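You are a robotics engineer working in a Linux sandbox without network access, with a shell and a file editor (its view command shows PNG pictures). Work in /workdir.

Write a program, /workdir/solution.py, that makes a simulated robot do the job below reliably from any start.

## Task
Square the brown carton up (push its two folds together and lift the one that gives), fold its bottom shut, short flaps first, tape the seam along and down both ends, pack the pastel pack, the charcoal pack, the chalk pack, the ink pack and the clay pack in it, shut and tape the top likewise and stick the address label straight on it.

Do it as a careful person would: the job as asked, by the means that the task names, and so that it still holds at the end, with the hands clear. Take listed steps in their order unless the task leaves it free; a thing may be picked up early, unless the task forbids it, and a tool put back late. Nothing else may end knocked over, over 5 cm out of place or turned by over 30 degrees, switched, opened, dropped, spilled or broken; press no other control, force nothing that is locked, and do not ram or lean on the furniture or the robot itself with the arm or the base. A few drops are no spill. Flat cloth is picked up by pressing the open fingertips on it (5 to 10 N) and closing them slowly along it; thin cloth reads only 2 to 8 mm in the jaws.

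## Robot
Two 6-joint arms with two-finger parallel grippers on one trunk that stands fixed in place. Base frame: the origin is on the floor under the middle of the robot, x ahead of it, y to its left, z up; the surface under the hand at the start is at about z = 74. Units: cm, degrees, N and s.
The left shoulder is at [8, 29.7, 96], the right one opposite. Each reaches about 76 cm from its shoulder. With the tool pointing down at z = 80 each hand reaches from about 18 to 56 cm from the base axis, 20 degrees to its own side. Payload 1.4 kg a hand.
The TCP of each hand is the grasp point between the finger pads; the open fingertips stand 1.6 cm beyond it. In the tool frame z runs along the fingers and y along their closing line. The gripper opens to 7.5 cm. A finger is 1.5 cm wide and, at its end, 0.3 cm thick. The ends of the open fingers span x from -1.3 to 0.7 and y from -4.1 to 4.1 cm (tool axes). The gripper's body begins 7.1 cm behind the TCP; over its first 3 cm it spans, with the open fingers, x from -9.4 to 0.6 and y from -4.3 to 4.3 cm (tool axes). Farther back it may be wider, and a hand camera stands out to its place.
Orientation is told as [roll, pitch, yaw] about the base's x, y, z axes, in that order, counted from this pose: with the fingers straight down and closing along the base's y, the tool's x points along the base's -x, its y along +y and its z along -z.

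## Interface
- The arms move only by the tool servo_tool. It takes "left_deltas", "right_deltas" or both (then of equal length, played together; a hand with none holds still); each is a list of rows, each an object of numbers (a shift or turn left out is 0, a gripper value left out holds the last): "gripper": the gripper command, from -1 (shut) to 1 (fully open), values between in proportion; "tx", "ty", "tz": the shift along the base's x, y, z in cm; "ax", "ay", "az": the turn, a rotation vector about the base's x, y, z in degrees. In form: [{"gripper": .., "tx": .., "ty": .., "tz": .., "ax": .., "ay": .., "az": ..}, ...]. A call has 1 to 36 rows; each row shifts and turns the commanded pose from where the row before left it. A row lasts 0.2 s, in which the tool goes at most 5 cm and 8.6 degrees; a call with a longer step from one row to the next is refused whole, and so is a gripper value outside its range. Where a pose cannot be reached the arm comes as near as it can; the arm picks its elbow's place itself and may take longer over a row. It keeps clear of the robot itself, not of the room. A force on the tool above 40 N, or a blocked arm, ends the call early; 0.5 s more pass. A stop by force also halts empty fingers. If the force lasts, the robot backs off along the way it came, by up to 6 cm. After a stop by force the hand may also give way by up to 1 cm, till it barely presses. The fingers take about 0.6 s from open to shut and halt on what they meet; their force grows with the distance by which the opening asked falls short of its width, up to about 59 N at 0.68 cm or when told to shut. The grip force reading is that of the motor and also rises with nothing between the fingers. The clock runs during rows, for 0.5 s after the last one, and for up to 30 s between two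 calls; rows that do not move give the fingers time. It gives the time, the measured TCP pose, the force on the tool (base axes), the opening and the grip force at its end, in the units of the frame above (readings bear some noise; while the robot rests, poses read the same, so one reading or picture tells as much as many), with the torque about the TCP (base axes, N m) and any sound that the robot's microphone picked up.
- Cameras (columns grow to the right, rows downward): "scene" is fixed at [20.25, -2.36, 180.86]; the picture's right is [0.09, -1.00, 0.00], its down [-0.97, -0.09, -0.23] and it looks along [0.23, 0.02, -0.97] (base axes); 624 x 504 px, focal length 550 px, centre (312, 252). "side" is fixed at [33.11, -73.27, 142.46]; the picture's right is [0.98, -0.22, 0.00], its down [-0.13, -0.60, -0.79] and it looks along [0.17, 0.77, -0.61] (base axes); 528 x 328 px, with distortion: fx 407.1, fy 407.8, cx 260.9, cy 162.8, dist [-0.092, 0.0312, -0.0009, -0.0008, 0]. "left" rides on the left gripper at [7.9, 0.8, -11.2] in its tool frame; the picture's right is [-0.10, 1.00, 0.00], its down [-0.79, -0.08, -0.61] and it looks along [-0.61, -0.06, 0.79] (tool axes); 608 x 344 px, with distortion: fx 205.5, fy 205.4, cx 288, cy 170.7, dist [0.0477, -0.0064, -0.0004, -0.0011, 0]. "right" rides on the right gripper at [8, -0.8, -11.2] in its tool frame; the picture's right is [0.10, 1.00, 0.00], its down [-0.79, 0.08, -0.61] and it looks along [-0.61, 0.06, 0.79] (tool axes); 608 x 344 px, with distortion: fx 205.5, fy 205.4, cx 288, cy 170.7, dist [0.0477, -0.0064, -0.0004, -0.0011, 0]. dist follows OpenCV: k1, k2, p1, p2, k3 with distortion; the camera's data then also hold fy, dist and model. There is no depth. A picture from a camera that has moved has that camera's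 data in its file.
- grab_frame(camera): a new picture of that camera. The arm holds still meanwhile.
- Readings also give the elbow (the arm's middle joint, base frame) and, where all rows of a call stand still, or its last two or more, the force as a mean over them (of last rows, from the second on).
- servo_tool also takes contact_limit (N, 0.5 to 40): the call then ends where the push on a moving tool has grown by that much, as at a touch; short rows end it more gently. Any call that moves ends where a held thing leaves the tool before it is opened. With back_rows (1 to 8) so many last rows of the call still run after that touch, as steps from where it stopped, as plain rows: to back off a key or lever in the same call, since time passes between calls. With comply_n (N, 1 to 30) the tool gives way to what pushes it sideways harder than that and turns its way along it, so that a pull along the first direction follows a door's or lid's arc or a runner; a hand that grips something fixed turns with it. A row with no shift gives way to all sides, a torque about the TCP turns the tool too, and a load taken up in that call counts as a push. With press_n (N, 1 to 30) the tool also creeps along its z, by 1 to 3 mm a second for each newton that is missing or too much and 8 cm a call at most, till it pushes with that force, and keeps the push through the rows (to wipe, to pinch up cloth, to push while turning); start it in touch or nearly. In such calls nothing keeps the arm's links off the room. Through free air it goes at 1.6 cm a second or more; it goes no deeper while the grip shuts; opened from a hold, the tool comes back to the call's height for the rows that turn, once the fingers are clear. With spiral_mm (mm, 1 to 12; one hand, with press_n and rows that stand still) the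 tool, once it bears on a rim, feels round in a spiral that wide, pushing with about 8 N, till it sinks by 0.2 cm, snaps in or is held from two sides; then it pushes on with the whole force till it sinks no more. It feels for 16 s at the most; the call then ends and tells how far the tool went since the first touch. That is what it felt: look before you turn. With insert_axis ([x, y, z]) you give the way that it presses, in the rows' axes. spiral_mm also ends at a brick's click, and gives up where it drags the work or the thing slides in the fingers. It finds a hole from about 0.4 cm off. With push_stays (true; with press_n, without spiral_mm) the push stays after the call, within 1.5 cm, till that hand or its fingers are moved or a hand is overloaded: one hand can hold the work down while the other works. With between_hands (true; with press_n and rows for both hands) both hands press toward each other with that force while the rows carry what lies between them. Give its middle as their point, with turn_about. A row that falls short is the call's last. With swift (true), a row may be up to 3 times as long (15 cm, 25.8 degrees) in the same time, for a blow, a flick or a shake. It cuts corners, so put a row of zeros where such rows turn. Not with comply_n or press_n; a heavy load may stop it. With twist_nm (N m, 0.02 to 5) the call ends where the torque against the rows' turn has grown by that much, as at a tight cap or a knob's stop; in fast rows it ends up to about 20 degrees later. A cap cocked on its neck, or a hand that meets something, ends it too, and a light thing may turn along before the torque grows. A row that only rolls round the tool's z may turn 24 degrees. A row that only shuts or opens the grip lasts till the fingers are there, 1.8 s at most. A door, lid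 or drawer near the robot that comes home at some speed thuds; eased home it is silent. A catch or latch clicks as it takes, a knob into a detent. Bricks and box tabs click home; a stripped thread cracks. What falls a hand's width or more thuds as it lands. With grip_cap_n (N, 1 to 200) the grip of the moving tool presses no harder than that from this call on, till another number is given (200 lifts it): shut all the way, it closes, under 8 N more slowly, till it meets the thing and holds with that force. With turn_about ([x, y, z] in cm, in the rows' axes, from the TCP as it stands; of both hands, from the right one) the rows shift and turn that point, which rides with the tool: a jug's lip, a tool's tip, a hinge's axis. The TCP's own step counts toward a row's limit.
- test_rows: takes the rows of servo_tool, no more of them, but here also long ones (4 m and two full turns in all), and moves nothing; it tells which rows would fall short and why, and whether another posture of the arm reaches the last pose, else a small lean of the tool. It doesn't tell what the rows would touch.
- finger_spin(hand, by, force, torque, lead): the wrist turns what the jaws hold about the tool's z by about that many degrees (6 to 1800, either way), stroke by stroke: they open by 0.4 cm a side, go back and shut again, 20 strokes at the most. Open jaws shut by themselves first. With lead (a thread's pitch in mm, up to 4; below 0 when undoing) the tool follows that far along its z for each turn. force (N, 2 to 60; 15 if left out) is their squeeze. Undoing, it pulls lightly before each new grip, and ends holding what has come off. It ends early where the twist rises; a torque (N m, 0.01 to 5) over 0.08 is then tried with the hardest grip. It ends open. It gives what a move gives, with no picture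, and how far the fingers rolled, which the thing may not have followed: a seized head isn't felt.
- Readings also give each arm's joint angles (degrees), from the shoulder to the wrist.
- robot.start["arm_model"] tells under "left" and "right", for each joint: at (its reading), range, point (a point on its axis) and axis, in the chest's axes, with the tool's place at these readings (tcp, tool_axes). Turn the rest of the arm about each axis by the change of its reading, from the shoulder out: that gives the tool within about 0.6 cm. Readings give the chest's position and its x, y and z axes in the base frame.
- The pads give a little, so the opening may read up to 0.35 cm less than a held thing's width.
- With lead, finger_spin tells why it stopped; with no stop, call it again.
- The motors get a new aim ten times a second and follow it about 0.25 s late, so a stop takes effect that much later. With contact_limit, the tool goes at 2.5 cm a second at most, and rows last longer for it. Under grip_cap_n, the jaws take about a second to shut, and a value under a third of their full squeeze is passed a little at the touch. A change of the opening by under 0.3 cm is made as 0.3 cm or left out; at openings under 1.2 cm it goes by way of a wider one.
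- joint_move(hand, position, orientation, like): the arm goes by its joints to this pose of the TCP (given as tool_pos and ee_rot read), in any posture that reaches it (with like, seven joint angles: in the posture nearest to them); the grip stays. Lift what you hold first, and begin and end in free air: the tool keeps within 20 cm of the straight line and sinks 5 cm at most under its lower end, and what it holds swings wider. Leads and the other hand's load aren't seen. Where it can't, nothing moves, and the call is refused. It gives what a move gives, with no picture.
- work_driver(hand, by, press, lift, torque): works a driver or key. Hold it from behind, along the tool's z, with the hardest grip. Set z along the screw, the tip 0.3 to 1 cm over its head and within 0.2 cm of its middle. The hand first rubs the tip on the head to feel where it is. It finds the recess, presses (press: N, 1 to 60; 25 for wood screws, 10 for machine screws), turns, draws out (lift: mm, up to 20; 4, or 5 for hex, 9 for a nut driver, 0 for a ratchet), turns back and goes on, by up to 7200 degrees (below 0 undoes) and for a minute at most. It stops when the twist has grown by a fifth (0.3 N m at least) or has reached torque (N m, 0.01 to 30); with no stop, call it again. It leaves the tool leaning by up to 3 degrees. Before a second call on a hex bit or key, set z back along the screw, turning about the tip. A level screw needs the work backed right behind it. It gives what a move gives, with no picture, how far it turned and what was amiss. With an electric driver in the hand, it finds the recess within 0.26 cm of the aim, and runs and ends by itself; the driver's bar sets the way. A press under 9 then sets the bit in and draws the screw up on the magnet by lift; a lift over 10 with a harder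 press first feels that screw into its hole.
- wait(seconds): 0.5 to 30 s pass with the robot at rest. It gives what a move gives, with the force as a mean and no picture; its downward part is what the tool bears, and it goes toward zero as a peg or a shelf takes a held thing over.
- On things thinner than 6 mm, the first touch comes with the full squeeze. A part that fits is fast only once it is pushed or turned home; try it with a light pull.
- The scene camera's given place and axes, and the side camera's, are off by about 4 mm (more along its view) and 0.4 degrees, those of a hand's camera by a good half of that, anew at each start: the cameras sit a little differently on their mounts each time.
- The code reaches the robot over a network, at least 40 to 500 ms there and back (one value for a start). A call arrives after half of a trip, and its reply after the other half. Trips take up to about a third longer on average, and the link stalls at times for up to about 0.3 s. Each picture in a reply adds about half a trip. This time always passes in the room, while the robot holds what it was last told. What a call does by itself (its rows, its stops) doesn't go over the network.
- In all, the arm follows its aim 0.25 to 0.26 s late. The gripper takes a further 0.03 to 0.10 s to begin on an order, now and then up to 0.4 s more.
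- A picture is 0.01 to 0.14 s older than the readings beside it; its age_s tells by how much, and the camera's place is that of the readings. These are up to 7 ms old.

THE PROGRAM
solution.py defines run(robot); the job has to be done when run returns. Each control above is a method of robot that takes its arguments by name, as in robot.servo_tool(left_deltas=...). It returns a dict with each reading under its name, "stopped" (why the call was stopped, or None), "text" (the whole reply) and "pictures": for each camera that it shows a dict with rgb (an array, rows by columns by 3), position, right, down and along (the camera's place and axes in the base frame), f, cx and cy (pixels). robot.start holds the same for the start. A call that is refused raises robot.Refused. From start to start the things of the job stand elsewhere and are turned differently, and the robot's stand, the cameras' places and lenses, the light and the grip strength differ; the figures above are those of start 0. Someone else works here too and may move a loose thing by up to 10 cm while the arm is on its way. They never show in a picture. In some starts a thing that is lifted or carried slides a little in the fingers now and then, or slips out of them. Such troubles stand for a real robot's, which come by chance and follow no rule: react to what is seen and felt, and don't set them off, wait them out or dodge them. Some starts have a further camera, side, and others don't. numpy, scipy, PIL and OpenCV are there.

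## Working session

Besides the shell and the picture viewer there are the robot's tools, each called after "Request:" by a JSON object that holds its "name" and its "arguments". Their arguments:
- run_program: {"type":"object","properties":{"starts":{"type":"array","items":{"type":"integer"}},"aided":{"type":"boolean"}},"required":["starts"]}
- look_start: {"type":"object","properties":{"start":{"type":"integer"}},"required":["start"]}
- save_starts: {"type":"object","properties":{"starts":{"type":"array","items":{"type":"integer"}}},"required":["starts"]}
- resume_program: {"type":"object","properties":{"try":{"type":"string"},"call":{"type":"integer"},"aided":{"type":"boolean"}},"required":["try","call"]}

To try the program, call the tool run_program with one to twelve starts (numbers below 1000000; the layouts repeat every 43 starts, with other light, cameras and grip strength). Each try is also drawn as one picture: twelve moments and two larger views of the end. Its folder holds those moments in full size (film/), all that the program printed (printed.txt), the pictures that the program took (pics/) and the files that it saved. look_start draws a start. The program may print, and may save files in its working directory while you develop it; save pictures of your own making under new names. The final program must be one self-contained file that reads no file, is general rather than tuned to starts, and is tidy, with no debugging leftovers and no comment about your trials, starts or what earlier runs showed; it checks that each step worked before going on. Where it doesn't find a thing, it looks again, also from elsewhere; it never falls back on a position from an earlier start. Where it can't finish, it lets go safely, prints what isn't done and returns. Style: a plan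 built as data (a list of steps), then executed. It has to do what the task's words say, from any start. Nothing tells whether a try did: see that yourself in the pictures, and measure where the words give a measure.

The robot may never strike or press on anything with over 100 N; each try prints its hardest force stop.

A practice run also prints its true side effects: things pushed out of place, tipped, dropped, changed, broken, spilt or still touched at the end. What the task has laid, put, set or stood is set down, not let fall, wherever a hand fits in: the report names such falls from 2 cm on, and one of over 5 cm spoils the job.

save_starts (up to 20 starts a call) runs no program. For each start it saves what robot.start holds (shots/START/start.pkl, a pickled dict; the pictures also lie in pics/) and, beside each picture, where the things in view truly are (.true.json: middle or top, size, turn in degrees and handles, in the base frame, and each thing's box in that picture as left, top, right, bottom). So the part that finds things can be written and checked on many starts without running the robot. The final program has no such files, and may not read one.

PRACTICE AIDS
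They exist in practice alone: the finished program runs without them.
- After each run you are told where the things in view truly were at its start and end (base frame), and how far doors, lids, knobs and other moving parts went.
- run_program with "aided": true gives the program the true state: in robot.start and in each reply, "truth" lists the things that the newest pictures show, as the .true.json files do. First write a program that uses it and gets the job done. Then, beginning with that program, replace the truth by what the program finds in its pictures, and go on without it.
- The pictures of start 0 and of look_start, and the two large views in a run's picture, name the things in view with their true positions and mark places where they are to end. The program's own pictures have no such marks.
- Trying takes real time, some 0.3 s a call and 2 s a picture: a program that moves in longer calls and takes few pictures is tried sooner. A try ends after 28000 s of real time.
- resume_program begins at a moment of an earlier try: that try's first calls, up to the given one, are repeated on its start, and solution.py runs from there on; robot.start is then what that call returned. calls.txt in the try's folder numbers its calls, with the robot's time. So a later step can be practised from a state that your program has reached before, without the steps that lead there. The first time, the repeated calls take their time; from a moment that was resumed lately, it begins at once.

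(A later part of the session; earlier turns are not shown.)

View /workdir/runs/135_start16/film.png

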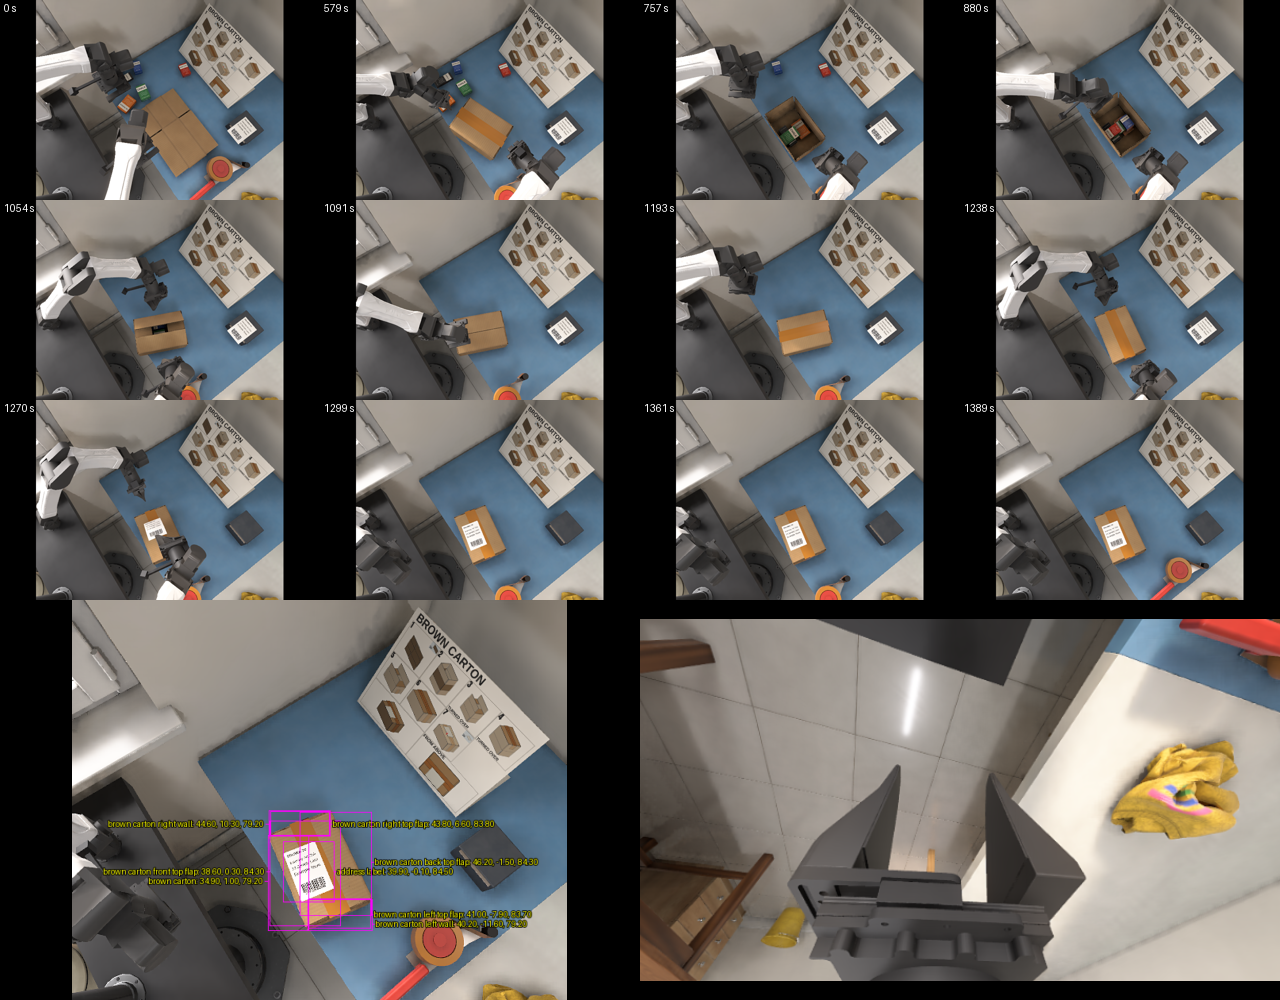

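Request:
{"name": "run_program", "arguments": {"starts": [3,7,30,37,48,78,79,43,52,55,57,60], "aided": true}}

```text
start 3: the program ran to its end; ended at 1000 s after 519 calls; force stops 0; side effects: none; picture: runs/136_start3/film.png
truly, at the start (base frame, cm): brown carton middle [30.1, 4.7, 74.2], turned -68.0 degrees; pastel pack middle [26.0, 25.1, 75.2], turned -119.0 degrees; brown carton inside top [26.0, 3.1, 81.8], turned -68.0 degrees; charcoal pack middle [29.6, 36.9, 75.1], turned -156.0 degrees; chalk pack middle [45.2, 37.4, 75.4], turned -96.0 degrees; ink pack middle [60.6, 21.0, 76.0], turned 173.0 degrees; clay pack middle [48.9, 24.6, 75.2], turned -21.0 degrees; address label middle [60.8, -21.1, 81.5], turned -123.0 degrees; brown carton front bottom flap middle [21.9, 1.4, 74.2], turned to 0.0 degrees (shut 90.0, open 0.0); brown carton back bottom flap middle [27.5, -12.5, 75.1], turned to 0.0 degrees (shut 90.0, open 0.0); brown carton left bottom flap middle [20.9, 4.8, 74.8], turned to 0.0 degrees (shut 90.0, open 0.0); brown carton back wall middle [35.7, -9.2, 75.1], turned to 178.0 degrees (shut 90.0, open 0.0); brown carton left wall middle [28.8, 8.0, 74.8], turned to 2.0 degrees (shut 90.0, open 0.0); brown carton right bottom flap middle [29.2, -15.6, 74.4], turned to -0.0 degrees (shut 90.0, open 0.0); brown carton right wall middle [37.1, -12.4, 74.4], turned to 2.0 degrees (shut 90.0, open 0.0); brown carton front top flap middle [38.4, 8.1, 74.2], turned to 0.0 degrees (shut 90.0, open 0.0)
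truly, at the end (base frame, cm): brown carton middle [35.0, 0.9, 79.2], turned 88.0 degrees; pastel pack middle [45.4, 0.6, 76.3], turned 177.0 degrees; brown carton inside top [42.7, 0.6, 74.8], turned 88.0 degrees; charcoal pack middle [25.1, 34.1, 75.1], turned -152.0 degrees; chalk pack middle [45.2, 37.4, 75.4], turned -96.0 degrees; ink pack middle [60.6, 21.0, 76.0], turned 173.0 degrees; clay pack middle [48.9, 24.6, 75.2], turned -21.0 degrees; address label middle [60.8, -21.1, 81.5], turned -123.0 degrees; brown carton front top flap middle [35.1, 0.9, 88.1], turned to 0.3 degrees (shut 90.0, open 0.0); brown carton right top flap middle [43.1, 11.8, 87.7], turned to 0.4 degrees (shut 90.0, open 0.0); brown carton right wall middle [43.1, 11.8, 79.2], turned to 89.9 degrees (shut 90.0, open 0.0); red tape gun middle [35.0, -29.7, 76.9], turned 3.0 degrees; brown carton front bottom flap middle [38.9, 0.8, 74.2], turned to 90.5 degrees (shut 90.0, open 0.0); yellow t-shirt middle [43.1, -52.9, 77.2], its own corners (two of the hem, then the upper outer ends) [[43.9, -64.4, 74.2], [46.4, -50.5, 74.1], [38.4, -51.8, 74.1], [45.9, -56.8, 76.3]], the middle of its top edge [42.0, -60.9, 77.8], 20% lying open; brown carton left top flap middle [42.3, -10.5, 87.7], turned to 0.5 degrees (shut 90.0, open 0.0); brown carton right bottom flap middle [43.0, 8.0, 74.8], turned to 93.0 degrees (shut 90.0, open 0.0)
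truly, parts that move: brown carton front bottom flap turns from 90 (shut) to 0 (open) degrees: 0 at the start, -15.7 to 90.8 on the way, 90.5 at the end; brown carton back bottom flap turns from 90 (shut) to 0 (open) degrees: 0 at the start, -0.3 to 90.8 on the way, 90.5 at the end; brown carton left bottom flap turns from 90 (shut) to 0 (open) degrees: 0 at the start, 0 to 163.1 on the way, 92.9 at the end; brown carton back wall turns from 90 (shut) to 0 (open) degrees: 178 at the start, 45 to 178 on the way, 90.1 at the end; brown carton left wall turns from 90 (shut) to 0 (open) degrees: 2 at the start, 2 to 135 on the way, 89.9 at the end; brown carton right bottom flap turns from 90 (shut) to 0 (open) degrees: -0 at the start, -1.6 to 161 on the way, 93 at the end; brown carton right wall turns from 90 (shut) to 0 (open) degrees: 2 at the start, 2 to 134.8 on the way, 89.9 at the end; brown carton front top flap turns from 90 (shut) to 0 (open) degrees: 0 at the start, -0.6 to 1.8 on the way, 0.3 at the end

start 7: the program ran to its end; ended at 1112 s after 586 calls; force stops 0; side effects: none; picture: runs/136_start7/film.png
truly, at the start (base frame, cm): brown carton middle [39.1, 5.5, 74.2], turned -94.0 degrees; pastel pack middle [32.9, 24.0, 75.2], turned 72.0 degrees; brown carton inside top [34.7, 5.8, 81.8], turned -94.0 degrees; charcoal pack middle [49.1, 24.5, 75.1], turned -175.0 degrees; chalk pack middle [62.3, 28.7, 75.4], turned -6.0 degrees; ink pack middle [41.4, 35.8, 76.0], turned -29.0 degrees; clay pack middle [61.5, 14.7, 75.2], turned -25.0 degrees; address label middle [63.0, -21.6, 81.5], turned -92.0 degrees; brown carton back bottom flap middle [29.1, -8.8, 75.1], turned to 0.0 degrees (shut 90.0, open 0.0);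 brown carton left bottom flap middle [30.9, 9.6, 74.8], turned to 0.0 degrees (shut 90.0, open 0.0); brown carton right bottom flap middle [29.2, -12.4, 74.4], turned to -0.0 degrees (shut 90.0, open 0.0); brown carton front bottom flap middle [30.2, 6.1, 74.2], turned to 0.0 degrees (shut 90.0, open 0.0); brown carton back wall middle [38.0, -9.5, 75.1], turned to 178.0 degrees (shut 90.0, open 0.0); brown carton left wall middle [39.4, 9.0, 74.8], turned to 2.0 degrees (shut 90.0, open 0.0); brown carton right wall middle [37.7, -13.0, 74.4], turned to 2.0 degrees (shut 90.0, open 0.0); brown carton left top flap middle [47.8, 8.3, 74.8], turned to 0.0 degrees (shut 90.0, open 0.0)
truly, at the end (base frame, cm): brown carton middle [35.1, 1.1, 79.2], turned 96.0 degrees; pastel pack middle [45.3, 3.0, 75.8], turned 8.0 degrees; brown carton inside top [42.7, 1.9, 74.8], turned 96.0 degrees; charcoal pack middle [54.3, 33.0, 75.1], turned -179.0 degrees; chalk pack middle [62.3, 28.7, 75.4], turned -6.0 degrees; ink pack middle [41.4, 35.8, 76.0], turned -29.0 degrees; clay pack middle [61.5, 14.7, 75.2], turned -25.0 degrees; address label middle [63.0, -21.6, 81.5], turned -92.0 degrees; brown carton front top flap middle [35.1, 1.1, 88.1], turned to 0.2 degrees (shut 90.0, open 0.0); brown carton right top flap middle [41.6, 12.9, 87.7], turned to -1.5 degrees (shut 90.0, open 0.0); brown carton right wall middle [41.7, 12.8, 79.2], turned to 91.3 degrees (shut 90.0, open 0.0); brown carton front bottom flap middle [38.9, 1.5, 74.2], turned to 90.3 degrees (shut 90.0, open 0.0); brown carton right bottom flap middle [41.9, 9.0, 74.6], turned to 90.0 degrees (shut 90.0, open 0.0); brown carton left top flap middle [43.8, -9.4, 87.7], turned to 0.9 degrees (shut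 90.0, open 0.0); brown carton back top flap middle [50.5, 2.3, 88.1], turned to -0.7 degrees (shut 90.0, open 0.0); brown carton left wall middle [43.9, -9.4, 79.2], turned to 91.3 degrees (shut 90.0, open 0.0)
truly, parts that move: brown carton back bottom flap turns from 90 (shut) to 0 (open) degrees: 0 at the start, -2.3 to 90.6 on the way, 90.2 at the end; brown carton left bottom flap turns from 90 (shut) to 0 (open) degrees: 0 at the start, 0 to 162.3 on the way, 92 at the end; brown carton right bottom flap turns from 90 (shut) to 0 (open) degrees: -0 at the start, -2.5 to 164.9 on the way, 90 at the end; brown carton front bottom flap turns from 90 (shut) to 0 (open) degrees: 0 at the start, -15 to 90.7 on the way, 90.3 at the end; brown carton back wall turns from 90 (shut) to 0 (open) degrees: 178 at the start, 45 to 178 on the way, 88.7 at the end; brown carton left wall turns from 90 (shut) to 0 (open) degrees: 2 at the start, 2 to 135 on the way, 91.3 at the end; brown carton right wall turns from 90 (shut) to 0 (open) degrees: 2 at the start, 2 to 104.7 on the way, 91.3 at the end; brown carton left top flap turns from 90 (shut) to 0 (open) degrees: 0 at the start, 0 to 0.9 on the way, 0.9 at the end

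start 30: the program ran to its end; ended at 1481 s after 1009 calls; force stops 0; side effects: none; picture: runs/136_start30/film.png
truly, at the start (base frame, cm): brown carton middle [40.5, 5.5, 74.2], turned -90.0 degrees; pastel pack middle [59.8, 5.3, 75.2], turned 150.0 degrees; brown carton inside top [36.0, 5.5, 81.8], turned -90.0 degrees; charcoal pack middle [28.2, 28.2, 75.1], turned 174.0 degrees; chalk pack middle [43.8, 20.9, 75.4], turned 81.0 degrees; ink pack middle [38.2, 38.3, 76.0], turned -44.0 degrees; clay pack middle [58.9, 18.1, 75.2], turned -85.0 degrees; address label middle [64.5, -21.0, 81.5], turned -90.0 degrees; brown carton left bottom flap middle [32.0, 9.0, 74.8], turned to 0.0 degrees (shut 90.0, open 0.0); red tape gun middle [42.4, -29.6, 76.9], turned 2.0 degrees; brown carton left wall middle [40.5, 9.0, 74.8], turned to 2.0 degrees (shut 90.0, open 0.0); brown carton front bottom flap middle [31.6, 5.5, 74.2], turned to 0.0 degrees (shut 90.0, open 0.0); yellow t-shirt middle [48.1, -52.8, 77.2], its own corners (two of the hem, then the upper outer ends) [[48.9, -64.4, 74.2], [51.4, -50.5, 74.1], [43.4, -51.8, 74.1], [50.9, -56.8, 76.3]], the middle of its top edge [47.1, -60.8, 77.8], 20% lying open; brown carton left top flap middle [49.0, 9.0, 74.8], turned to 0.0 degrees (shut 90.0, open 0.0); brown carton front top flap middle [49.4, 5.5, 74.2], turned to 0.0 degrees (shut 90.0, open 0.0); brown carton right bottom flap middle [32.0, -13.0, 74.4], turned to -0.0 degrees (shut 90.0, open 0.0)
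truly, at the end (base frame, cm): brown carton middle [32.5, 0.5, 79.2], turned 79.0 degrees; pastel pack middle [42.9, -1.5, 75.9], turned -10.0 degrees; brown carton inside top [40.1, -0.9, 74.8], turned 79.0 degrees; charcoal pack middle [36.9, -0.3, 75.8], turned 170.0 degrees; chalk pack middle [36.8, -0.1, 78.4], turned 80.0 degrees; ink pack middle [43.8, -1.9, 79.1], turned 169.0 degrees; clay pack middle [36.2, -0.4, 81.0], turned -101.0 degrees; address label middle [37.3, 0.0, 84.5], turned -12.0 degrees; brown carton front top flap middle [36.3, -0.2, 84.3], turned to 90.4 degrees (shut 90.0, open 0.0); brown carton right top flap middle [41.5, 6.4, 83.7], turned to 94.0 degrees (shut 90.0, open 0.0); brown carton left top flap middle [38.7, -8.1, 83.8], turned to 91.5 degrees (shut 90.0, open 0.0); brown carton front bottom flap middle [36.3, -0.2, 74.2], turned to 90.0 degrees (shut 90.0, open 0.0); brown carton right wall middle [42.2, 10.2, 79.2], turned to 89.4 degrees (shut 90.0, open 0.0); brown carton back top flap middle [43.9, -1.5, 84.3], turned to 90.4 degrees (shut 90.0, open 0.0); brown carton right bottom flap middle [41.5, 6.4, 74.5], turned to 89.7 degrees (shut 90.0, open 0.0); brown carton left wall middle [38.1, -11.8, 79.2], turned to 89.4 degrees (shut 90.0, open 0.0)
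truly, parts that move: brown carton left bottom flap turns from 90 (shut) to 0 (open) degrees: 0 at the start, 0 to 164.7 on the way, 89.7 at the end; brown carton left wall turns from 90 (shut) to 0 (open) degrees: 2 at the start, 2 to 135 on the way, 89.4 at the end; brown carton front bottom flap turns from 90 (shut) to 0 (open) degrees: 0 at the start, -14.1 to 90.8 on the way, 90 at the end; brown carton left top flap turns from 90 (shut) to 0 (open) degrees: 0 at the start, -5 to 153.8 on the way, 91.5 at the end; brown carton front top flap turns from 90 (shut) to 0 (open) degrees: 0 at the start, -1.1 to 90.6 on the way, 90.4 at the end; brown carton right bottom flap turns from 90 (shut) to 0 (open) degrees: -0 at the start, -2 to 167.2 on the way, 89.7 at the end; brown carton right wall turns from 90 (shut) to 0 (open) degrees: 2 at the start, 2 to 105.4 on the way, 89.4 at the end; brown carton back bottom flap turns from 90 (shut) to 0 (open) degrees: 0 at the start, -1.9 to 90.9 on the way, 90 at the end

start 37: the program ran to its end; ended at 1044 s after 654 calls; force stops 0; side effects: none; picture: runs/136_start37/film.png
truly, at the start (base frame, cm): brown carton middle [28.1, 4.6, 74.2], turned -103.0 degrees; pastel pack middle [30.1, 26.7, 75.2], turned 35.0 degrees; brown carton inside top [23.7, 5.6, 81.8], turned -103.0 degrees; charcoal pack middle [23.5, 39.4, 75.1], turned -71.0 degrees; chalk pack middle [46.7, -1.7, 75.4], turned 155.0 degrees; ink pack middle [43.7, 35.7, 76.0], turned -133.0 degrees; clay pack middle [44.8, 25.8, 75.2], turned 62.0 degrees; address label middle [58.0, -21.0, 81.5], turned -73.0 degrees; red tape gun middle [32.9, -31.7, 76.9], turned -7.0 degrees; yellow t-shirt middle [38.1, -52.9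, 77.2], its own corners (two of the hem, then the upper outer ends) [[38.9, -64.4, 74.2], [41.4, -50.5, 74.1], [33.4, -51.8, 74.1], [40.9, -56.8, 76.3]], the middle of its top edge [37.0, -60.9, 77.8], 20% lying open; brown carton left wall middle [28.8, 8.0, 74.8], turned to 2.0 degrees (shut 90.0, open 0.0); brown carton left bottom flap middle [20.5, 9.9, 74.8], turned to 0.0 degrees (shut 90.0, open 0.0); brown carton right top flap middle [32.3, -15.3, 74.4], turned to -0.0 degrees (shut 90.0, open 0.0); brown carton left top flap middle [37.1, 6.2, 74.8], turned to 0.0 degrees (shut 90.0, open 0.0); brown carton right wall middle [24.0, -13.5, 74.4], turned to 2.0 degrees (shut 90.0, open 0.0); brown carton back top flap middle [33.5, -12.0, 75.1], turned to 0.0 degrees (shut 90.0, open 0.0)
truly, at the end (base frame, cm): brown carton middle [38.8, -0.9, 79.2], turned 89.0 degrees; pastel pack middle [49.4, -0.7, 75.9], turned 0.0 degrees; brown carton inside top [46.4, -1.0, 74.8], turned 89.0 degrees; charcoal pack middle [43.0, -1.3, 75.8], turned 179.0 degrees; chalk pack middle [49.8, -2.2, 78.5], turned -91.0 degrees; ink pack middle [44.7, 34.9, 76.0], turned -129.0 degrees; clay pack middle [51.7, 29.2, 75.2], turned 63.0 degrees; address label middle [58.0, -21.0, 81.5], turned -73.0 degrees; brown carton front top flap middle [38.7, -0.9, 88.1], turned to -0.9 degrees (shut 90.0, open 0.0); yellow t-shirt middle [38.1, -52.9, 77.2], its own corners (two of the hem, then the upper outer ends) [[38.9, -64.4, 74.2], [41.4, -50.5, 74.1], [33.4, -51.8, 74.1], [40.9, -56.8, 76.3]], the middle of its top edge [37.0, -60.9, 77.8], 20% lying open; red tape gun middle [32.3, -32.1, 76.9], turned -7.0 degrees; brown carton right top flap middle [46.6, 10.1, 87.7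], turned to -0.2 degrees (shut 90.0, open 0.0); brown carton right wall middle [46.7, 10.1, 79.2], turned to 90.5 degrees (shut 90.0, open 0.0); brown carton front bottom flap middle [42.6, -1.0, 74.2], turned to 90.2 degrees (shut 90.0, open 0.0); brown carton right bottom flap middle [46.5, 6.2, 74.6], turned to 89.9 degrees (shut 90.0, open 0.0); brown carton left top flap middle [46.2, -12.4, 87.7], turned to -1.2 degrees (shut 90.0, open 0.0)
truly, parts that move: brown carton left wall turns from 90 (shut) to 0 (open) degrees: 2 at the start, 2 to 135 on the way, 90.5 at the end; brown carton left bottom flap turns from 90 (shut) to 0 (open) degrees: 0 at the start, -4.4 to 167.5 on the way, 89.9 at the end; brown carton right top flap turns from 90 (shut) to 0 (open) degrees: -0 at the start, -0.2 to 0.7 on the way, -0.2 at the end; brown carton left top flap turns from 90 (shut) to 0 (open) degrees: 0 at the start, -6.2 to 0.3 on the way, -1.2 at the end; brown carton right wall turns from 90 (shut) to 0 (open) degrees: 2 at the start, 2 to 105 on the way, 90.5 at the end; brown carton back top flap turns from 90 (shut) to 0 (open) degrees: 0 at the start, -7.1 to 2 on the way, -1.4 at the end; brown carton front bottom flap turns from 90 (shut) to 0 (open) degrees: 0 at the start, -14.9 to 90.8 on the way, 90.2 at the end; brown carton back bottom flap turns from 90 (shut) to 0 (open) degrees: 0 at the start, -2.9 to 90.8 on the way, 90.2 at the end

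start 48: the program ran to its end; ended at 1274 s after 953 calls; force stops 0; side effects: none; picture: runs/136_start48/film.png
truly, at the start (base frame, cm): brown carton middle [35.5, 5.5, 74.2], turned -90.0 degrees; pastel pack middle [22.7, 23.6, 75.2], turned -171.0 degrees; brown carton inside top [31.0, 5.5, 81.8], turned -90.0 degrees; charcoal pack middle [30.0, 22.8, 75.1], turned 177.0 degrees; chalk pack middle [53.2, 28.9, 75.4], turned 108.0 degrees; ink pack middle [53.1, 7.2, 76.0], turned 50.0 degrees; clay pack middle [53.0, 19.8, 75.2], turned 100.0 degrees; address label middle [59.5, -21.0, 81.5], turned -90.0 degrees; brown carton left bottom flap middle [27.0, 9.0, 74.8], turned to 0.0 degrees (shut 90.0, open 0.0); brown carton left wall middle [35.5, 9.0, 74.8], turned to 2.0 degrees (shut 90.0, open 0.0); red tape gun middle [37.4, -29.6, 76.9], turned 2.0 degrees; yellow t-shirt middle [43.1, -52.9, 77.2], its own corners (two of the hem, then the upper outer ends) [[43.9, -64.4, 74.2], [46.4, -50.5, 74.1], [38.4, -51.8, 74.1], [45.9, -56.8, 76.3]], the middle of its top edge [42.0, -60.9, 77.8], 20% lying open; brown carton front bottom flap middle [26.6, 5.5, 74.2], turned to 0.0 degrees (shut 90.0, open 0.0); brown carton left top flap middle [44.0, 9.0, 74.8], turned to 0.0 degrees (shut 90.0, open 0.0); brown carton front top flap middle [44.4, 5.5, 74.2], turned to 0.0 degrees (shut 90.0, open 0.0); brown carton right bottom flap middle [27.0, -13.0, 74.4], turned to -0.0 degrees (shut 90.0, open 0.0)
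truly, at the end (base frame, cm): brown carton middle [32.1, 0.8, 79.2], turned 80.0 degrees; pastel pack middle [44.1, -0.6, 75.9], turned 170.0 degrees; brown carton inside top [39.6, -0.6, 74.8], turned 80.0 degrees; charcoal pack middle [36.6, -0.3, 75.8], turned 168.0 degrees; chalk pack middle [36.4, 0.0, 78.3], turned 81.0 degrees; ink pack middle [43.5, -0.4, 79.1], turned -9.0 degrees; clay pack middle [35.9, 0.7, 80.9], turned 81.0 degrees; address label middle [37.0, 0.1, 84.5], turned -9.0 degrees; brown carton front top flap middle [35.8, 0.1, 84.3], turned to 90.7 degrees (shut 90.0, open 0.0); brown carton right top flap middle [41.1, 6.9, 83.4], turned to 98.4 degrees (shut 90.0, open 0.0); brown carton right wall middle [41.6, 10.7, 79.2], turned to 88.3 degrees (shut 90.0, open 0.0); brown carton left top flap middle [38.3, -7.6, 83.3], turned to 99.6 degrees (shut 90.0, open 0.0); brown carton front bottom flap middle [35.8, 0.1, 74.2], turned to 90.0 degrees (shut 90.0, open 0.0); brown carton back top flap middle [43.5, -0.8, 84.3], turned to 90.5 degrees (shut 90.0, open 0.0); brown carton right bottom flap middle [41.1, 6.9, 74.5], turned to 89.7 degrees (shut 90.0, open 0.0); yellow t-shirt middle [43.1, -52.9, 77.2], its own corners (two of the hem, then the upper outer ends) [[43.9, -64.4, 74.2], [46.4, -50.5, 74.1], [38.4, -51.8, 74.1], [45.9, -56.8, 76.3]], the middle of its top edge [42.0, -60.9, 77.8], 20% lying open
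truly, parts that move: brown carton left bottom flap turns from 90 (shut) to 0 (open) degrees: 0 at the start, 0 to 164.4 on the way, 89.7 at the end; brown carton left wall turns from 90 (shut) to 0 (open) degrees: 2 at the start, 2 to 135 on the way, 88.3 at the end; brown carton front bottom flap turns from 90 (shut) to 0 (open) degrees: 0 at the start, -14.4 to 90.6 on the way, 90 at the end; brown carton left top flap turns from 90 (shut) to 0 (open) degrees: 0 at the start, -2.8 to 167.5 on the way, 99.6 at the end; brown carton front top flap turns from 90 (shut) to 0 (open) degrees: 0 at the start, -1.7 to 91 on the way, 90.7 at the end; brown carton right bottom flap turns from 90 (shut) to 0 (open) degrees: -0 at the start, -0.9 to 159.3 on the way, 89.7 at the end; brown carton back bottom flap turns from 90 (shut) to 0 (open) degrees: 0 at the start, -0.4 to 90.5 on the way, 90 at the end; brown carton right wall turns from 90 (shut) to 0 (open) degrees: 2 at the start, 2 to 105.9 on the way, 88.3 at the end

start 78: the program ran to its end; ended at 1341 s after 966 calls; force stops 0; side effects: none; picture: runs/136_start78/film.png
truly, at the start (base frame, cm): brown carton middle [35.5, 5.5, 74.2], turned -90.0 degrees; pastel pack middle [38.4, 23.1, 75.2], turned 158.0 degrees; brown carton inside top [31.0, 5.5, 81.8], turned -90.0 degrees; charcoal pack middle [29.0, 35.0, 75.1], turned -93.0 degrees; chalk pack middle [58.2, 10.1, 75.4], turned -117.0 degrees; ink pack middle [41.7, 38.7, 76.0], turned -110.0 degrees; clay pack middle [57.5, 1.4, 75.2], turned -103.0 degrees; address label middle [59.5, -21.0, 81.5], turned -90.0 degrees; red tape gun middle [37.4, -29.6, 76.9], turned 2.0 degrees; yellow t-shirt middle [43.1, -52.8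, 77.2], its own corners (two of the hem, then the upper outer ends) [[43.9, -64.4, 74.2], [46.4, -50.5, 74.1], [38.4, -51.8, 74.1], [45.9, -56.8, 76.3]], the middle of its top edge [42.1, -60.8, 77.8], 20% lying open; brown carton left wall middle [35.5, 9.0, 74.8], turned to 2.0 degrees (shut 90.0, open 0.0); brown carton left bottom flap middle [27.0, 9.0, 74.8], turned to 0.0 degrees (shut 90.0, open 0.0); brown carton left top flap middle [44.0, 9.0, 74.8], turned to 0.0 degrees (shut 90.0, open 0.0); brown carton front bottom flap middle [26.6, 5.5, 74.2], turned to 0.0 degrees (shut 90.0, open 0.0); brown carton front top flap middle [44.4, 5.5, 74.2], turned to 0.0 degrees (shut 90.0, open 0.0); brown carton right bottom flap middle [27.0, -13.0, 74.4], turned to -0.0 degrees (shut 90.0, open 0.0)
truly, at the end (base frame, cm): brown carton middle [31.7, 1.5, 79.2], turned 79.0 degrees; pastel pack middle [42.3, -0.4, 75.9], turned 170.0 degrees; charcoal pack middle [35.5, 0.8, 75.8], turned 169.0 degrees; ink pack middle [43.2, -1.2, 79.1], turned 171.0 degrees; clay pack middle [35.5, 1.6, 81.0], turned -101.0 degrees; address label middle [36.9, -0.2, 84.5], turned -13.0 degrees; brown carton front top flap middle [35.4, 0.8, 84.3], turned to 90.5 degrees (shut 90.0, open 0.0); brown carton right top flap middle [40.6, 7.4, 83.7], turned to 92.6 degrees (shut 90.0, open 0.0); brown carton left top flap middle [37.8, -7.1, 83.7], turned to 92.9 degrees (shut 90.0, open 0.0); brown carton front bottom flap middle [35.4, 0.8, 74.2], turned to 90.0 degrees (shut 90.0, open 0.0); brown carton right wall middle [41.3, 11.1, 79.2], turned to 89.7 degrees (shut 90.0, open 0.0); brown carton back top flap middle [43.0, -0.6, 84.3], turned to 90.5 degrees (shut 90.0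, open 0.0); brown carton right bottom flap middle [40.6, 7.3, 74.5], turned to 89.7 degrees (shut 90.0, open 0.0); yellow t-shirt middle [43.1, -52.8, 77.2], its own corners (two of the hem, then the upper outer ends) [[43.9, -64.4, 74.2], [46.4, -50.5, 74.1], [38.4, -51.8, 74.1], [45.9, -56.8, 76.3]], the middle of its top edge [42.1, -60.8, 77.8], 20% lying open; red tape gun middle [36.5, -30.3, 76.9], turned 3.0 degrees; brown carton left wall middle [37.2, -10.9, 79.2], turned to 89.7 degrees (shut 90.0, open 0.0)
truly, parts that move: brown carton left wall turns from 90 (shut) to 0 (open) degrees: 2 at the start, 2 to 135 on the way, 89.7 at the end; brown carton left bottom flap turns from 90 (shut) to 0 (open) degrees: 0 at the start, -2.6 to 167.6 on the way, 89.7 at the end; brown carton left top flap turns from 90 (shut) to 0 (open) degrees: 0 at the start, -5.9 to 158 on the way, 92.9 at the end; brown carton front bottom flap turns from 90 (shut) to 0 (open) degrees: 0 at the start, -15 to 91.2 on the way, 90 at the end; brown carton front top flap turns from 90 (shut) to 0 (open) degrees: 0 at the start, -0.7 to 90.6 on the way, 90.5 at the end; brown carton right bottom flap turns from 90 (shut) to 0 (open) degrees: -0 at the start, -2.5 to 163 on the way, 89.7 at the end; brown carton right wall turns from 90 (shut) to 0 (open) degrees: 2 at the start, 2 to 105.9 on the way, 89.7 at the end; brown carton back bottom flap turns from 90 (shut) to 0 (open) degrees: 0 at the start, -0.9 to 91.2 on the way, 90 at the end

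start 79: the program ran to its end; ended at 654 s after 409 calls; force stops 0; side effects: none; picture: runs/136_start79/film.png
truly, at the start (base frame, cm): brown carton middle [35.5, 5.5, 74.2], turned -90.0 degrees; pastel pack middle [23.3, 30.4, 75.2], turned 78.0 degrees; brown carton inside top [31.0, 5.5, 81.8], turned -90.0 degrees; charcoal pack middle [34.6, 36.1, 75.1], turned -178.0 degrees; chalk pack middle [56.7, 0.3, 75.4], turned 99.0 degrees; ink pack middle [57.7, 35.4, 76.0], turned -19.0 degrees; clay pack middle [55.2, 18.1, 75.2], turned 46.0 degrees; address label middle [59.5, -21.0, 81.5], turned -90.0 degrees; red tape gun middle [37.4, -29.6, 76.9], turned 2.0 degrees; yellow t-shirt middle [43.1, -52.8, 77.2], its own corners (two of the hem, then the upper outer ends) [[43.9, -64.4, 74.2], [46.4, -50.5, 74.1], [38.4, -51.8, 74.1], [45.9, -56.8, 76.3]], the middle of its top edge [42.1, -60.8, 77.8], 20% lying open; brown carton left bottom flap middle [27.0, 9.0, 74.8], turned to 0.0 degrees (shut 90.0, open 0.0); brown carton left wall middle [35.5, 9.0, 74.8], turned to 2.0 degrees (shut 90.0, open 0.0); brown carton front bottom flap middle [26.6, 5.5, 74.2], turned to 0.0 degrees (shut 90.0, open 0.0); brown carton left top flap middle [44.0, 9.0, 74.8], turned to 0.0 degrees (shut 90.0, open 0.0); brown carton front top flap middle [44.4, 5.5, 74.2], turned to 0.0 degrees (shut 90.0, open 0.0); brown carton right bottom flap middle [27.0, -13.0, 74.4], turned to -0.0 degrees (shut 90.0, open 0.0)
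truly, at the end (base frame, cm): brown carton middle [44.8, 8.2, 86.6], turned 154.0 degrees; pastel pack middle [23.3, 30.4, 75.2], turned 78.0 degrees; brown carton inside top [41.4, 1.4, 91.1], turned 154.0 degrees; charcoal pack middle [34.6, 36.1, 75.1], turned -178.0 degrees; chalk pack middle [44.5, 22.9, 75.4], turned 106.0 degrees; ink pack middle [57.7, 35.4, 76.0], turned -19.0 degrees; clay pack middle [55.5, 18.6, 75.2], turned 41.0 degrees; address label middle [59.5, -21.0, 81.5], turned -90.0 degrees; brown carton right wall middle [31.6, 6.2, 86.6], turned to 91.9 degrees (shut 90.0, open 0.0); brown carton right bottom flap middle [35.1, 4.7, 91.2], turned to 92.1 degrees (shut 90.0, open 0.0); brown carton right top flap middle [31.7, 6.2, 78.2], turned to 1.1 degrees (shut 90.0, open 0.0); brown carton back bottom flap middle [38.4, -5.8, 95.5], turned to -0.5 degrees (shut 90.0, open 0.0); brown carton front bottom flap middle [43.5, 5.5, 94.0], turned to 53.3 degrees (shut 90.0, open 0.0); brown carton back wall middle [38.4, -5.7, 86.6], turned to 88.1 degrees (shut 90.0, open 0.0); brown carton back top flap middle [38.4, -5.7, 77.8], turned to 0.4 degrees (shut 90.0, open 0.0); yellow t-shirt middle [43.1, -52.8, 77.2], its own corners (two of the hem, then the upper outer ends) [[43.9, -64.4, 74.2], [46.4, -50.5, 74.1], [38.4, -51.8, 74.1], [45.9, -56.8, 76.3]], the middle of its top edge [42.1, -60.8, 77.8], 20% lying open
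truly, parts that move: brown carton left bottom flap turns from 90 (shut) to 0 (open) degrees: 0 at the start, 0 to 167.1 on the way, 98.2 at the end; brown carton left wall turns from 90 (shut) to 0 (open) degrees: 2 at the start, 2 to 135 on the way, 91.9 at the end; brown carton front bottom flap turns from 90 (shut) to 0 (open) degrees: 0 at the start, -15.3 to 90.4 on the way, 53.3 at the end; brown carton left top flap turns from 90 (shut) to 0 (open) degrees: 0 at the start, -0.3 to 0.3 on the way, 0.3 at the end; brown carton front top flap turns from 90 (shut) to 0 (open) degrees: 0 at the start, 0 to 2.9 on the way, 1.5 at the end; brown carton right bottom flap turns from 90 (shut) to 0 (open) degrees: -0 at the start, -1.1 to 154.8 on the way, 92.1 at the end; brown carton back bottom flap turns from 90 (shut) to 0 (open) degrees: 0 at the start, -0.6 to 0.7 on the way, -0.5 at the end; brown carton right wall turns from 90 (shut) to 0 (open) degrees: 2 at the start, 2 to 102.4 on the way, 91.9 at the end

start 43: the program ran to its end; ended at 1422 s after 968 calls; force stops 0; side effects: none; picture: runs/136_start43/film.png
truly, at the start (base frame, cm): brown carton middle [40.0, 3.1, 74.2], turned -71.0 degrees; pastel pack middle [39.6, 21.7, 75.2], turned 4.0 degrees; brown carton inside top [35.7, 1.7, 81.8], turned -71.0 degrees; charcoal pack middle [43.1, 32.8, 75.1], turned -98.0 degrees; chalk pack middle [54.8, 28.4, 75.4], turned 76.0 degrees; ink pack middle [65.8, 21.6, 76.0], turned -104.0 degrees; clay pack middle [65.0, 12.6, 75.2], turned 78.0 degrees; address label middle [71.5, -22.8, 81.5], turned -119.0 degrees; brown carton front bottom flap middle [31.5, 0.2, 74.2], turned to 0.0 degrees (shut 90.0, open 0.0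); brown carton left bottom flap middle [30.8, 3.7, 74.8], turned to 0.0 degrees (shut 90.0, open 0.0); brown carton back bottom flap middle [36.4, -14.0, 75.1], turned to 0.0 degrees (shut 90.0, open 0.0); brown carton left wall middle [38.8, 6.4, 74.8], turned to 2.0 degrees (shut 90.0, open 0.0); brown carton back wall middle [44.8, -11.1, 75.1], turned to 178.0 degrees (shut 90.0, open 0.0); brown carton left top flap middle [46.9, 9.2, 74.8], turned to 0.0 degrees (shut 90.0, open 0.0); brown carton front top flap middle [48.4, 6.0, 74.2], turned to 0.0 degrees (shut 90.0, open 0.0); brown carton back top flap middle [53.2, -8.2, 75.1], turned to 0.0 degrees (shut 90.0, open 0.0)
truly, at the end (base frame, cm): brown carton middle [33.3, 1.0, 79.2], turned 77.0 degrees; pastel pack middle [45.1, -1.1, 75.9], turned -12.0 degrees; brown carton inside top [40.8, -0.6, 74.8], turned 77.0 degrees; charcoal pack middle [37.0, 0.6, 75.8], turned 161.0 degrees; chalk pack middle [37.8, -1.1, 78.3], turned 78.0 degrees; ink pack middle [45.0, -0.7, 79.1], turned 172.0 degrees; clay pack middle [36.7, -1.1, 80.9], turned 76.0 degrees; address label middle [38.6, 0.3, 84.5], turned -14.0 degrees; brown carton front top flap middle [37.1, 0.2, 84.3], turned to 90.4 degrees (shut 90.0, open 0.0); brown carton right top flap middle [42.5, 6.6, 83.7], turned to 93.2 degrees (shut 90.0, open 0.0); brown carton left top flap middle [39.2, -7.7, 83.8], turned to 92.3 degrees (shut 90.0, open 0.0); brown carton front bottom flap middle [37.1, 0.2, 74.2], turned to 90.0 degrees (shut 90.0, open 0.0); brown carton right wall middle [43.3, 10.3, 79.2], turned to 89.3 degrees (shut 90.0, open 0.0); brown carton back top flap middle [44.6, -1.3, 84.3], turned to 90.4 degrees (shut 90.0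, open 0.0); brown carton right bottom flap middle [42.5, 6.6, 74.5], turned to 89.7 degrees (shut 90.0, open 0.0); brown carton left wall middle [38.4, -11.5, 79.2], turned to 89.3 degrees (shut 90.0, open 0.0)
truly, parts that move: brown carton front bottom flap turns from 90 (shut) to 0 (open) degrees: 0 at the start, -14.2 to 90.8 on the way, 90 at the end; brown carton left bottom flap turns from 90 (shut) to 0 (open) degrees: 0 at the start, 0 to 167.5 on the way, 89.7 at the end; brown carton back bottom flap turns from 90 (shut) to 0 (open) degrees: 0 at the start, -0.5 to 90.7 on the way, 90 at the end; brown carton left wall turns from 90 (shut) to 0 (open) degrees: 2 at the start, 2 to 135 on the way, 89.3 at the end; brown carton back wall turns from 90 (shut) to 0 (open) degrees: 178 at the start, 45 to 178 on the way, 90.7 at the end; brown carton left top flap turns from 90 (shut) to 0 (open) degrees: 0 at the start, -1.3 to 157.2 on the way, 92.3 at the end; brown carton front top flap turns from 90 (shut) to 0 (open) degrees: 0 at the start, -5 to 90.6 on the way, 90.4 at the end; brown carton back top flap turns from 90 (shut) to 0 (open) degrees: 0 at the start, -2.5 to 90.6 on the way, 90.4 at the end

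start 52: the program ran to its end; ended at 1010 s after 714 calls; force stops 0; side effects: none; picture: runs/136_start52/film.png
truly, at the start (base frame, cm): brown carton middle [33.3, 9.1, 74.2], turned -77.0 degrees; pastel pack middle [32.4, 29.2, 75.2], turned -70.0 degrees; brown carton inside top [29.0, 8.0, 81.8], turned -77.0 degrees; charcoal pack middle [29.6, 38.7, 75.1], turned 110.0 degrees; chalk pack middle [44.5, 30.6, 75.4], turned -113.0 degrees; ink pack middle [66.1, 26.0, 76.0], turned 81.0 degrees; clay pack middle [62.5, 10.8, 75.2], turned 157.0 degrees; address label middle [73.6, -19.0, 81.5], turned -115.0 degrees; brown carton back bottom flap middle [28.1, -7.6, 75.1], turned to 0.0 degrees (shut 90.0, open 0.0); brown carton front bottom flap middle [24.7, 7.0, 74.2], turned to 0.0 degrees (shut 90.0, open 0.0); brown carton back wall middle [36.8, -5.5, 75.1], turned to 178.0 degrees (shut 90.0, open 0.0); brown carton left bottom flap middle [24.2, 10.5, 74.8], turned to 0.0 degrees (shut 90.0, open 0.0); brown carton right wall middle [37.6, -9.0, 74.4], turned to 2.0 degrees (shut 90.0, open 0.0); brown carton left wall middle [32.5, 12.5, 74.8], turned to 2.0 degrees (shut 90.0, open 0.0); brown carton left top flap middle [40.8, 14.4, 74.8], turned to 0.0 degrees (shut 90.0, open 0.0); brown carton back top flap middle [45.4, -3.5, 75.1], turned to 0.0 degrees (shut 90.0, open 0.0)
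truly, at the end (base frame, cm): brown carton middle [33.8, -1.0, 79.2], turned 86.0 degrees; pastel pack middle [44.6, -0.6, 75.8], turned 177.0 degrees; brown carton inside top [41.5, -1.5, 74.8], turned 86.0 degrees; charcoal pack middle [38.5, -0.9, 75.8], turned -3.0 degrees; chalk pack middle [38.7, -2.1, 78.4], turned -94.0 degrees; ink pack middle [45.6, -0.9, 79.0], turned -5.0 degrees; clay pack middle [53.8, 18.2, 75.2], turned 152.0 degrees; address label middle [73.6, -19.0, 81.5], turned -115.0 degrees; brown carton front top flap middle [33.8, -0.9, 88.1], turned to -1.1 degrees (shut 90.0, open 0.0); brown carton right top flap middle [42.3, 9.9, 87.7], turned to 1.3 degrees (shut 90.0, open 0.0); brown carton right wall middle [42.3, 10.0, 79.2], turned to 87.5 degrees (shut 90.0, open 0.0); brown carton front bottom flap middle [37.6, -1.2, 74.2], turned to 90.1 degrees (shut 90.0, open 0.0); brown carton left top flap middle [40.7, -12.4, 87.7], turned to -1.3 degrees (shut 90.0, open 0.0); brown carton right bottom flap middle [42.2, 6.1, 74.6], turned to 89.8 degrees (shut 90.0, open 0.0); brown carton back top flap middle [49.1, -1.4, 88.1], turned to 2.2 degrees (shut 90.0, open 0.0); brown carton left wall middle [40.7, -12.3, 79.2], turned to 87.5 degrees (shut 90.0, open 0.0)
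truly, parts that move: brown carton back bottom flap turns from 90 (shut) to 0 (open) degrees: 0 at the start, -0.1 to 90.4 on the way, 90.1 at the end; brown carton front bottom flap turns from 90 (shut) to 0 (open) degrees: 0 at the start, -14.6 to 90.4 on the way, 90.1 at the end; brown carton back wall turns from 90 (shut) to 0 (open) degrees: 178 at the start, 45 to 178 on the way, 92.5 at the end; brown carton left bottom flap turns from 90 (shut) to 0 (open) degrees: 0 at the start, 0 to 163.1 on the way, 89.8 at the end; brown carton right wall turns from 90 (shut) to 0 (open) degrees: 2 at the start, 2 to 107.3 on the way, 87.5 at the end; brown carton left wall turns from 90 (shut) to 0 (open) degrees: 2 at the start, 2 to 135 on the way, 87.5 at the end; brown carton left top flap turns from 90 (shut) to 0 (open) degrees: 0 at the start, -1.3 to 0.1 on the way, -1.3 at the end; brown carton back top flap turns from 90 (shut) to 0 (open) degrees: 0 at the start, -3.2 to 17.1 on the way, 2.2 at the end

start 55: the program ran to its end; ended at 1449 s after 1005 calls; force stops 1, the hardest at 43 N; side effects: none; picture: runs/136_start55/film.png
truly, at the start (base frame, cm): brown carton middle [44.1, 5.9, 74.2], turned -92.0 degrees; pastel pack middle [56.5, 25.2, 75.2], turned -168.0 degrees; brown carton inside top [39.6, 6.0, 81.8], turned -92.0 degrees; charcoal pack middle [41.5, 28.5, 75.1], turned -51.0 degrees; chalk pack middle [64.7, 12.6, 75.4], turned -69.0 degrees; ink pack middle [65.2, 30.9, 76.0], turned -173.0 degrees; clay pack middle [54.3, 35.9, 75.2], turned -23.0 degrees; address label middle [77.2, -23.1, 81.5], turned -84.0 degrees; brown carton back bottom flap middle [34.6, -8.8, 75.1], turned to 0.0 degrees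 (shut 90.0, open 0.0); brown carton right bottom flap middle [34.9, -12.3, 74.4], turned to -0.0 degrees (shut 90.0, open 0.0); brown carton left bottom flap middle [35.7, 9.7, 74.8], turned to 0.0 degrees (shut 90.0, open 0.0); brown carton front bottom flap middle [35.2, 6.2, 74.2], turned to 0.0 degrees (shut 90.0, open 0.0); brown carton back wall middle [43.5, -9.1, 75.1], turned to 178.0 degrees (shut 90.0, open 0.0); brown carton left wall middle [44.2, 9.4, 74.8], turned to 2.0 degrees (shut 90.0, open 0.0); brown carton right wall middle [43.4, -12.6, 74.4], turned to 2.0 degrees (shut 90.0, open 0.0); brown carton left top flap middle [52.7, 9.1, 74.8], turned to 0.0 degrees (shut 90.0, open 0.0)
truly, at the end (base frame, cm): brown carton middle [34.8, 0.8, 79.2], turned 78.0 degrees; pastel pack middle [45.6, -0.6, 75.9], turned -8.0 degrees; brown carton inside top [42.3, -0.8, 74.8], turned 78.0 degrees; charcoal pack middle [39.0, 0.3, 75.8], turned 169.0 degrees; chalk pack middle [39.4, 0.0, 78.4], turned -102.0 degrees; ink pack middle [46.4, -1.1, 79.1], turned -13.0 degrees; clay pack middle [38.5, 0.4, 81.0], turned -102.0 degrees; address label middle [39.8, -0.3, 84.5], turned -12.0 degrees; brown carton front top flap middle [38.5, 0.0, 84.3], turned to 90.3 degrees (shut 90.0, open 0.0); brown carton right top flap middle [44.1, 6.7, 83.7], turned to 92.5 degrees (shut 90.0, open 0.0); brown carton left top flap middle [40.7, -7.7, 83.7], turned to 92.6 degrees (shut 90.0, open 0.0); brown carton front bottom flap middle [38.5, 0.0, 74.2], turned to 90.0 degrees (shut 90.0, open 0.0); brown carton right wall middle [44.7, 10.4, 79.2], turned to 87.4 degrees (shut 90.0, open 0.0); brown carton back top flap middle [46.2, -1.0, 84.3], turned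 to 90.3 degrees (shut 90.0, open 0.0); brown carton right bottom flap middle [44.1, 6.7, 74.5], turned to 89.7 degrees (shut 90.0, open 0.0); brown carton left wall middle [40.1, -11.4, 79.2], turned to 87.4 degrees (shut 90.0, open 0.0)
truly, parts that move: brown carton back bottom flap turns from 90 (shut) to 0 (open) degrees: 0 at the start, -0.5 to 90.5 on the way, 90 at the end; brown carton right bottom flap turns from 90 (shut) to 0 (open) degrees: -0 at the start, -0.6 to 163.4 on the way, 89.7 at the end; brown carton left bottom flap turns from 90 (shut) to 0 (open) degrees: 0 at the start, 0 to 167.9 on the way, 89.7 at the end; brown carton front bottom flap turns from 90 (shut) to 0 (open) degrees: 0 at the start, -14.1 to 90.5 on the way, 90 at the end; brown carton back wall turns from 90 (shut) to 0 (open) degrees: 178 at the start, 45 to 178 on the way, 92.6 at the end; brown carton left wall turns from 90 (shut) to 0 (open) degrees: 2 at the start, 2 to 135 on the way, 87.4 at the end; brown carton right wall turns from 90 (shut) to 0 (open) degrees: 2 at the start, 2 to 99.9 on the way, 87.4 at the end; brown carton left top flap turns from 90 (shut) to 0 (open) degrees: 0 at the start, -1.3 to 158.5 on the way, 92.6 at the end

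start 57: the program ran to its end; ended at 1723 s after 1184 calls; force stops 0; side effects: none; picture: runs/136_start57/film.png
truly, at the start (base frame, cm): brown carton middle [40.5, 5.5, 74.2], turned -90.0 degrees; pastel pack middle [41.9, 34.0, 75.2], turned 176.0 degrees; brown carton inside top [36.0, 5.5, 81.8], turned -90.0 degrees; charcoal pack middle [29.4, 36.5, 75.1], turned -10.0 degrees; chalk pack middle [49.9, 24.0, 75.4], turned 163.0 degrees; ink pack middle [63.9, 35.6, 76.0], turned 16.0 degrees; clay pack middle [57.9, 13.8, 75.2], turned -103.0 degrees; address label middle [64.5, -21.0, 81.5], turned -90.0 degrees; brown carton back bottom flap middle [31.6, -9.5, 75.1], turned to 0.0 degrees (shut 90.0, open 0.0); brown carton front bottom flap middle [31.6, 5.5, 74.2], turned to 0.0 degrees (shut 90.0, open 0.0); brown carton right bottom flap middle [32.0, -13.0, 74.4], turned to -0.0 degrees (shut 90.0, open 0.0); brown carton left bottom flap middle [32.0, 9.0, 74.8], turned to 0.0 degrees (shut 90.0, open 0.0); brown carton back wall middle [40.5, -9.5, 75.1], turned to 178.0 degrees (shut 90.0, open 0.0); brown carton right wall middle [40.5, -13.0, 74.4], turned to 2.0 degrees (shut 90.0, open 0.0); brown carton left wall middle [40.5, 9.0, 74.8], turned to 2.0 degrees (shut 90.0, open 0.0); brown carton back top flap middle [49.4, -9.5, 75.1], turned to 0.0 degrees (shut 90.0, open 0.0)
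truly, at the end (base frame, cm): brown carton middle [33.0, 0.6, 79.2], turned 76.0 degrees; pastel pack middle [44.2, -2.2, 75.9], turned -14.0 degrees; brown carton inside top [40.4, -1.3, 74.8], turned 76.0 degrees; charcoal pack middle [37.1, 0.0, 75.8], turned 164.0 degrees; chalk pack middle [37.2, -0.4, 78.3], turned -104.0 degrees; ink pack middle [44.3, -2.4, 79.1], turned 166.0 degrees; clay pack middle [36.7, -0.4, 80.9], turned -104.0 degrees; address label middle [38.2, -0.1, 84.5], turned -14.0 degrees; brown carton front top flap middle [36.7, -0.3, 84.3], turned to 90.3 degrees (shut 90.0, open 0.0); brown carton right top flap middle [42.4, 6.2, 83.9], turned to 90.8 degrees (shut 90.0, open 0.0); brown carton left top flap middle [38.5, -8.1, 83.7], turned to 93.9 degrees (shut 90.0, open 0.0); brown carton front bottom flap middle [36.7, -0.3, 74.2], turned to 90.0 degrees (shut 90.0, open 0.0); brown carton right wall middle [43.2, 9.9, 79.2], turned to 87.4 degrees (shut 90.0, open 0.0); brown carton back top flap middle [44.3, -1.6, 84.3], turned to 90.2 degrees (shut 90.0, open 0.0); brown carton left wall middle [37.8, -11.8, 79.2], turned to 87.4 degrees (shut 90.0, open 0.0); brown carton right bottom flap middle [42.4, 6.2, 74.5], turned to 89.7 degrees (shut 90.0, open 0.0)
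truly, parts that move: brown carton back bottom flap turns from 90 (shut) to 0 (open) degrees: 0 at the start, -1.7 to 90.6 on the way, 90 at the end; brown carton front bottom flap turns from 90 (shut) to 0 (open) degrees: 0 at the start, -14.7 to 90.7 on the way, 90 at the end; brown carton right bottom flap turns from 90 (shut) to 0 (open) degrees: -0 at the start, -2 to 167 on the way, 89.7 at the end; brown carton left bottom flap turns from 90 (shut) to 0 (open) degrees: 0 at the start, -1.8 to 168.2 on the way, 89.7 at the end; brown carton back wall turns from 90 (shut) to 0 (open) degrees: 178 at the start, 45 to 178 on the way, 92.6 at the end; brown carton right wall turns from 90 (shut) to 0 (open) degrees: 2 at the start, 2 to 103.3 on the way, 87.4 at the end; brown carton left wall turns from 90 (shut) to 0 (open) degrees: 2 at the start, 2 to 135 on the way, 87.4 at the end; brown carton back top flap turns from 90 (shut) to 0 (open) degrees: 0 at the start, -1.9 to 90.4 on the way, 90.2 at the end

start 60: the program ran to its end; ended at 1110 s after 681 calls; force stops 0; side effects: none; picture: runs/136_start60/film.png
truly, at the start (base frame, cm): brown carton middle [36.8, 7.4, 74.2], turned -69.0 degrees; pastel pack middle [37.8, 30.2, 75.2], turned -24.0 degrees; brown carton inside top [32.6, 5.8, 81.8], turned -69.0 degrees; charcoal pack middle [27.7, 33.7, 75.1], turned -8.0 degrees; chalk pack middle [61.2, 5.8, 75.4], turned 133.0 degrees; ink pack middle [47.7, 33.7, 76.0], turned 17.0 degrees; clay pack middle [56.2, 34.7, 75.2], turned 132.0 degrees; address label middle [68.7, -22.9, 81.5], turned -108.0 degrees; red tape gun middle [44.1, -32.0, 76.9], turned 10.0 degrees; brown carton left wall middle [35.5, 10.7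, 74.8], turned to 2.0 degrees (shut 90.0, open 0.0); yellow t-shirt middle [48.1, -52.8, 77.2], its own corners (two of the hem, then the upper outer ends) [[48.9, -64.4, 74.2], [51.4, -50.5, 74.1], [43.4, -51.8, 74.1], [50.9, -56.8, 76.3]], the middle of its top edge [47.1, -60.8, 77.8], 20% lying open; brown carton left top flap middle [43.4, 13.8, 74.8], turned to 0.0 degrees (shut 90.0, open 0.0); brown carton left bottom flap middle [27.6, 7.6, 74.8], turned to 0.0 degrees (shut 90.0, open 0.0); brown carton front top flap middle [45.1, 10.6, 74.2], turned to 0.0 degrees (shut 90.0, open 0.0); brown carton front bottom flap middle [28.5, 4.2, 74.2], turned to 0.0 degrees (shut 90.0, open 0.0); brown carton right bottom flap middle [35.6, -12.9, 74.4], turned to -0.0 degrees (shut 90.0, open 0.0)
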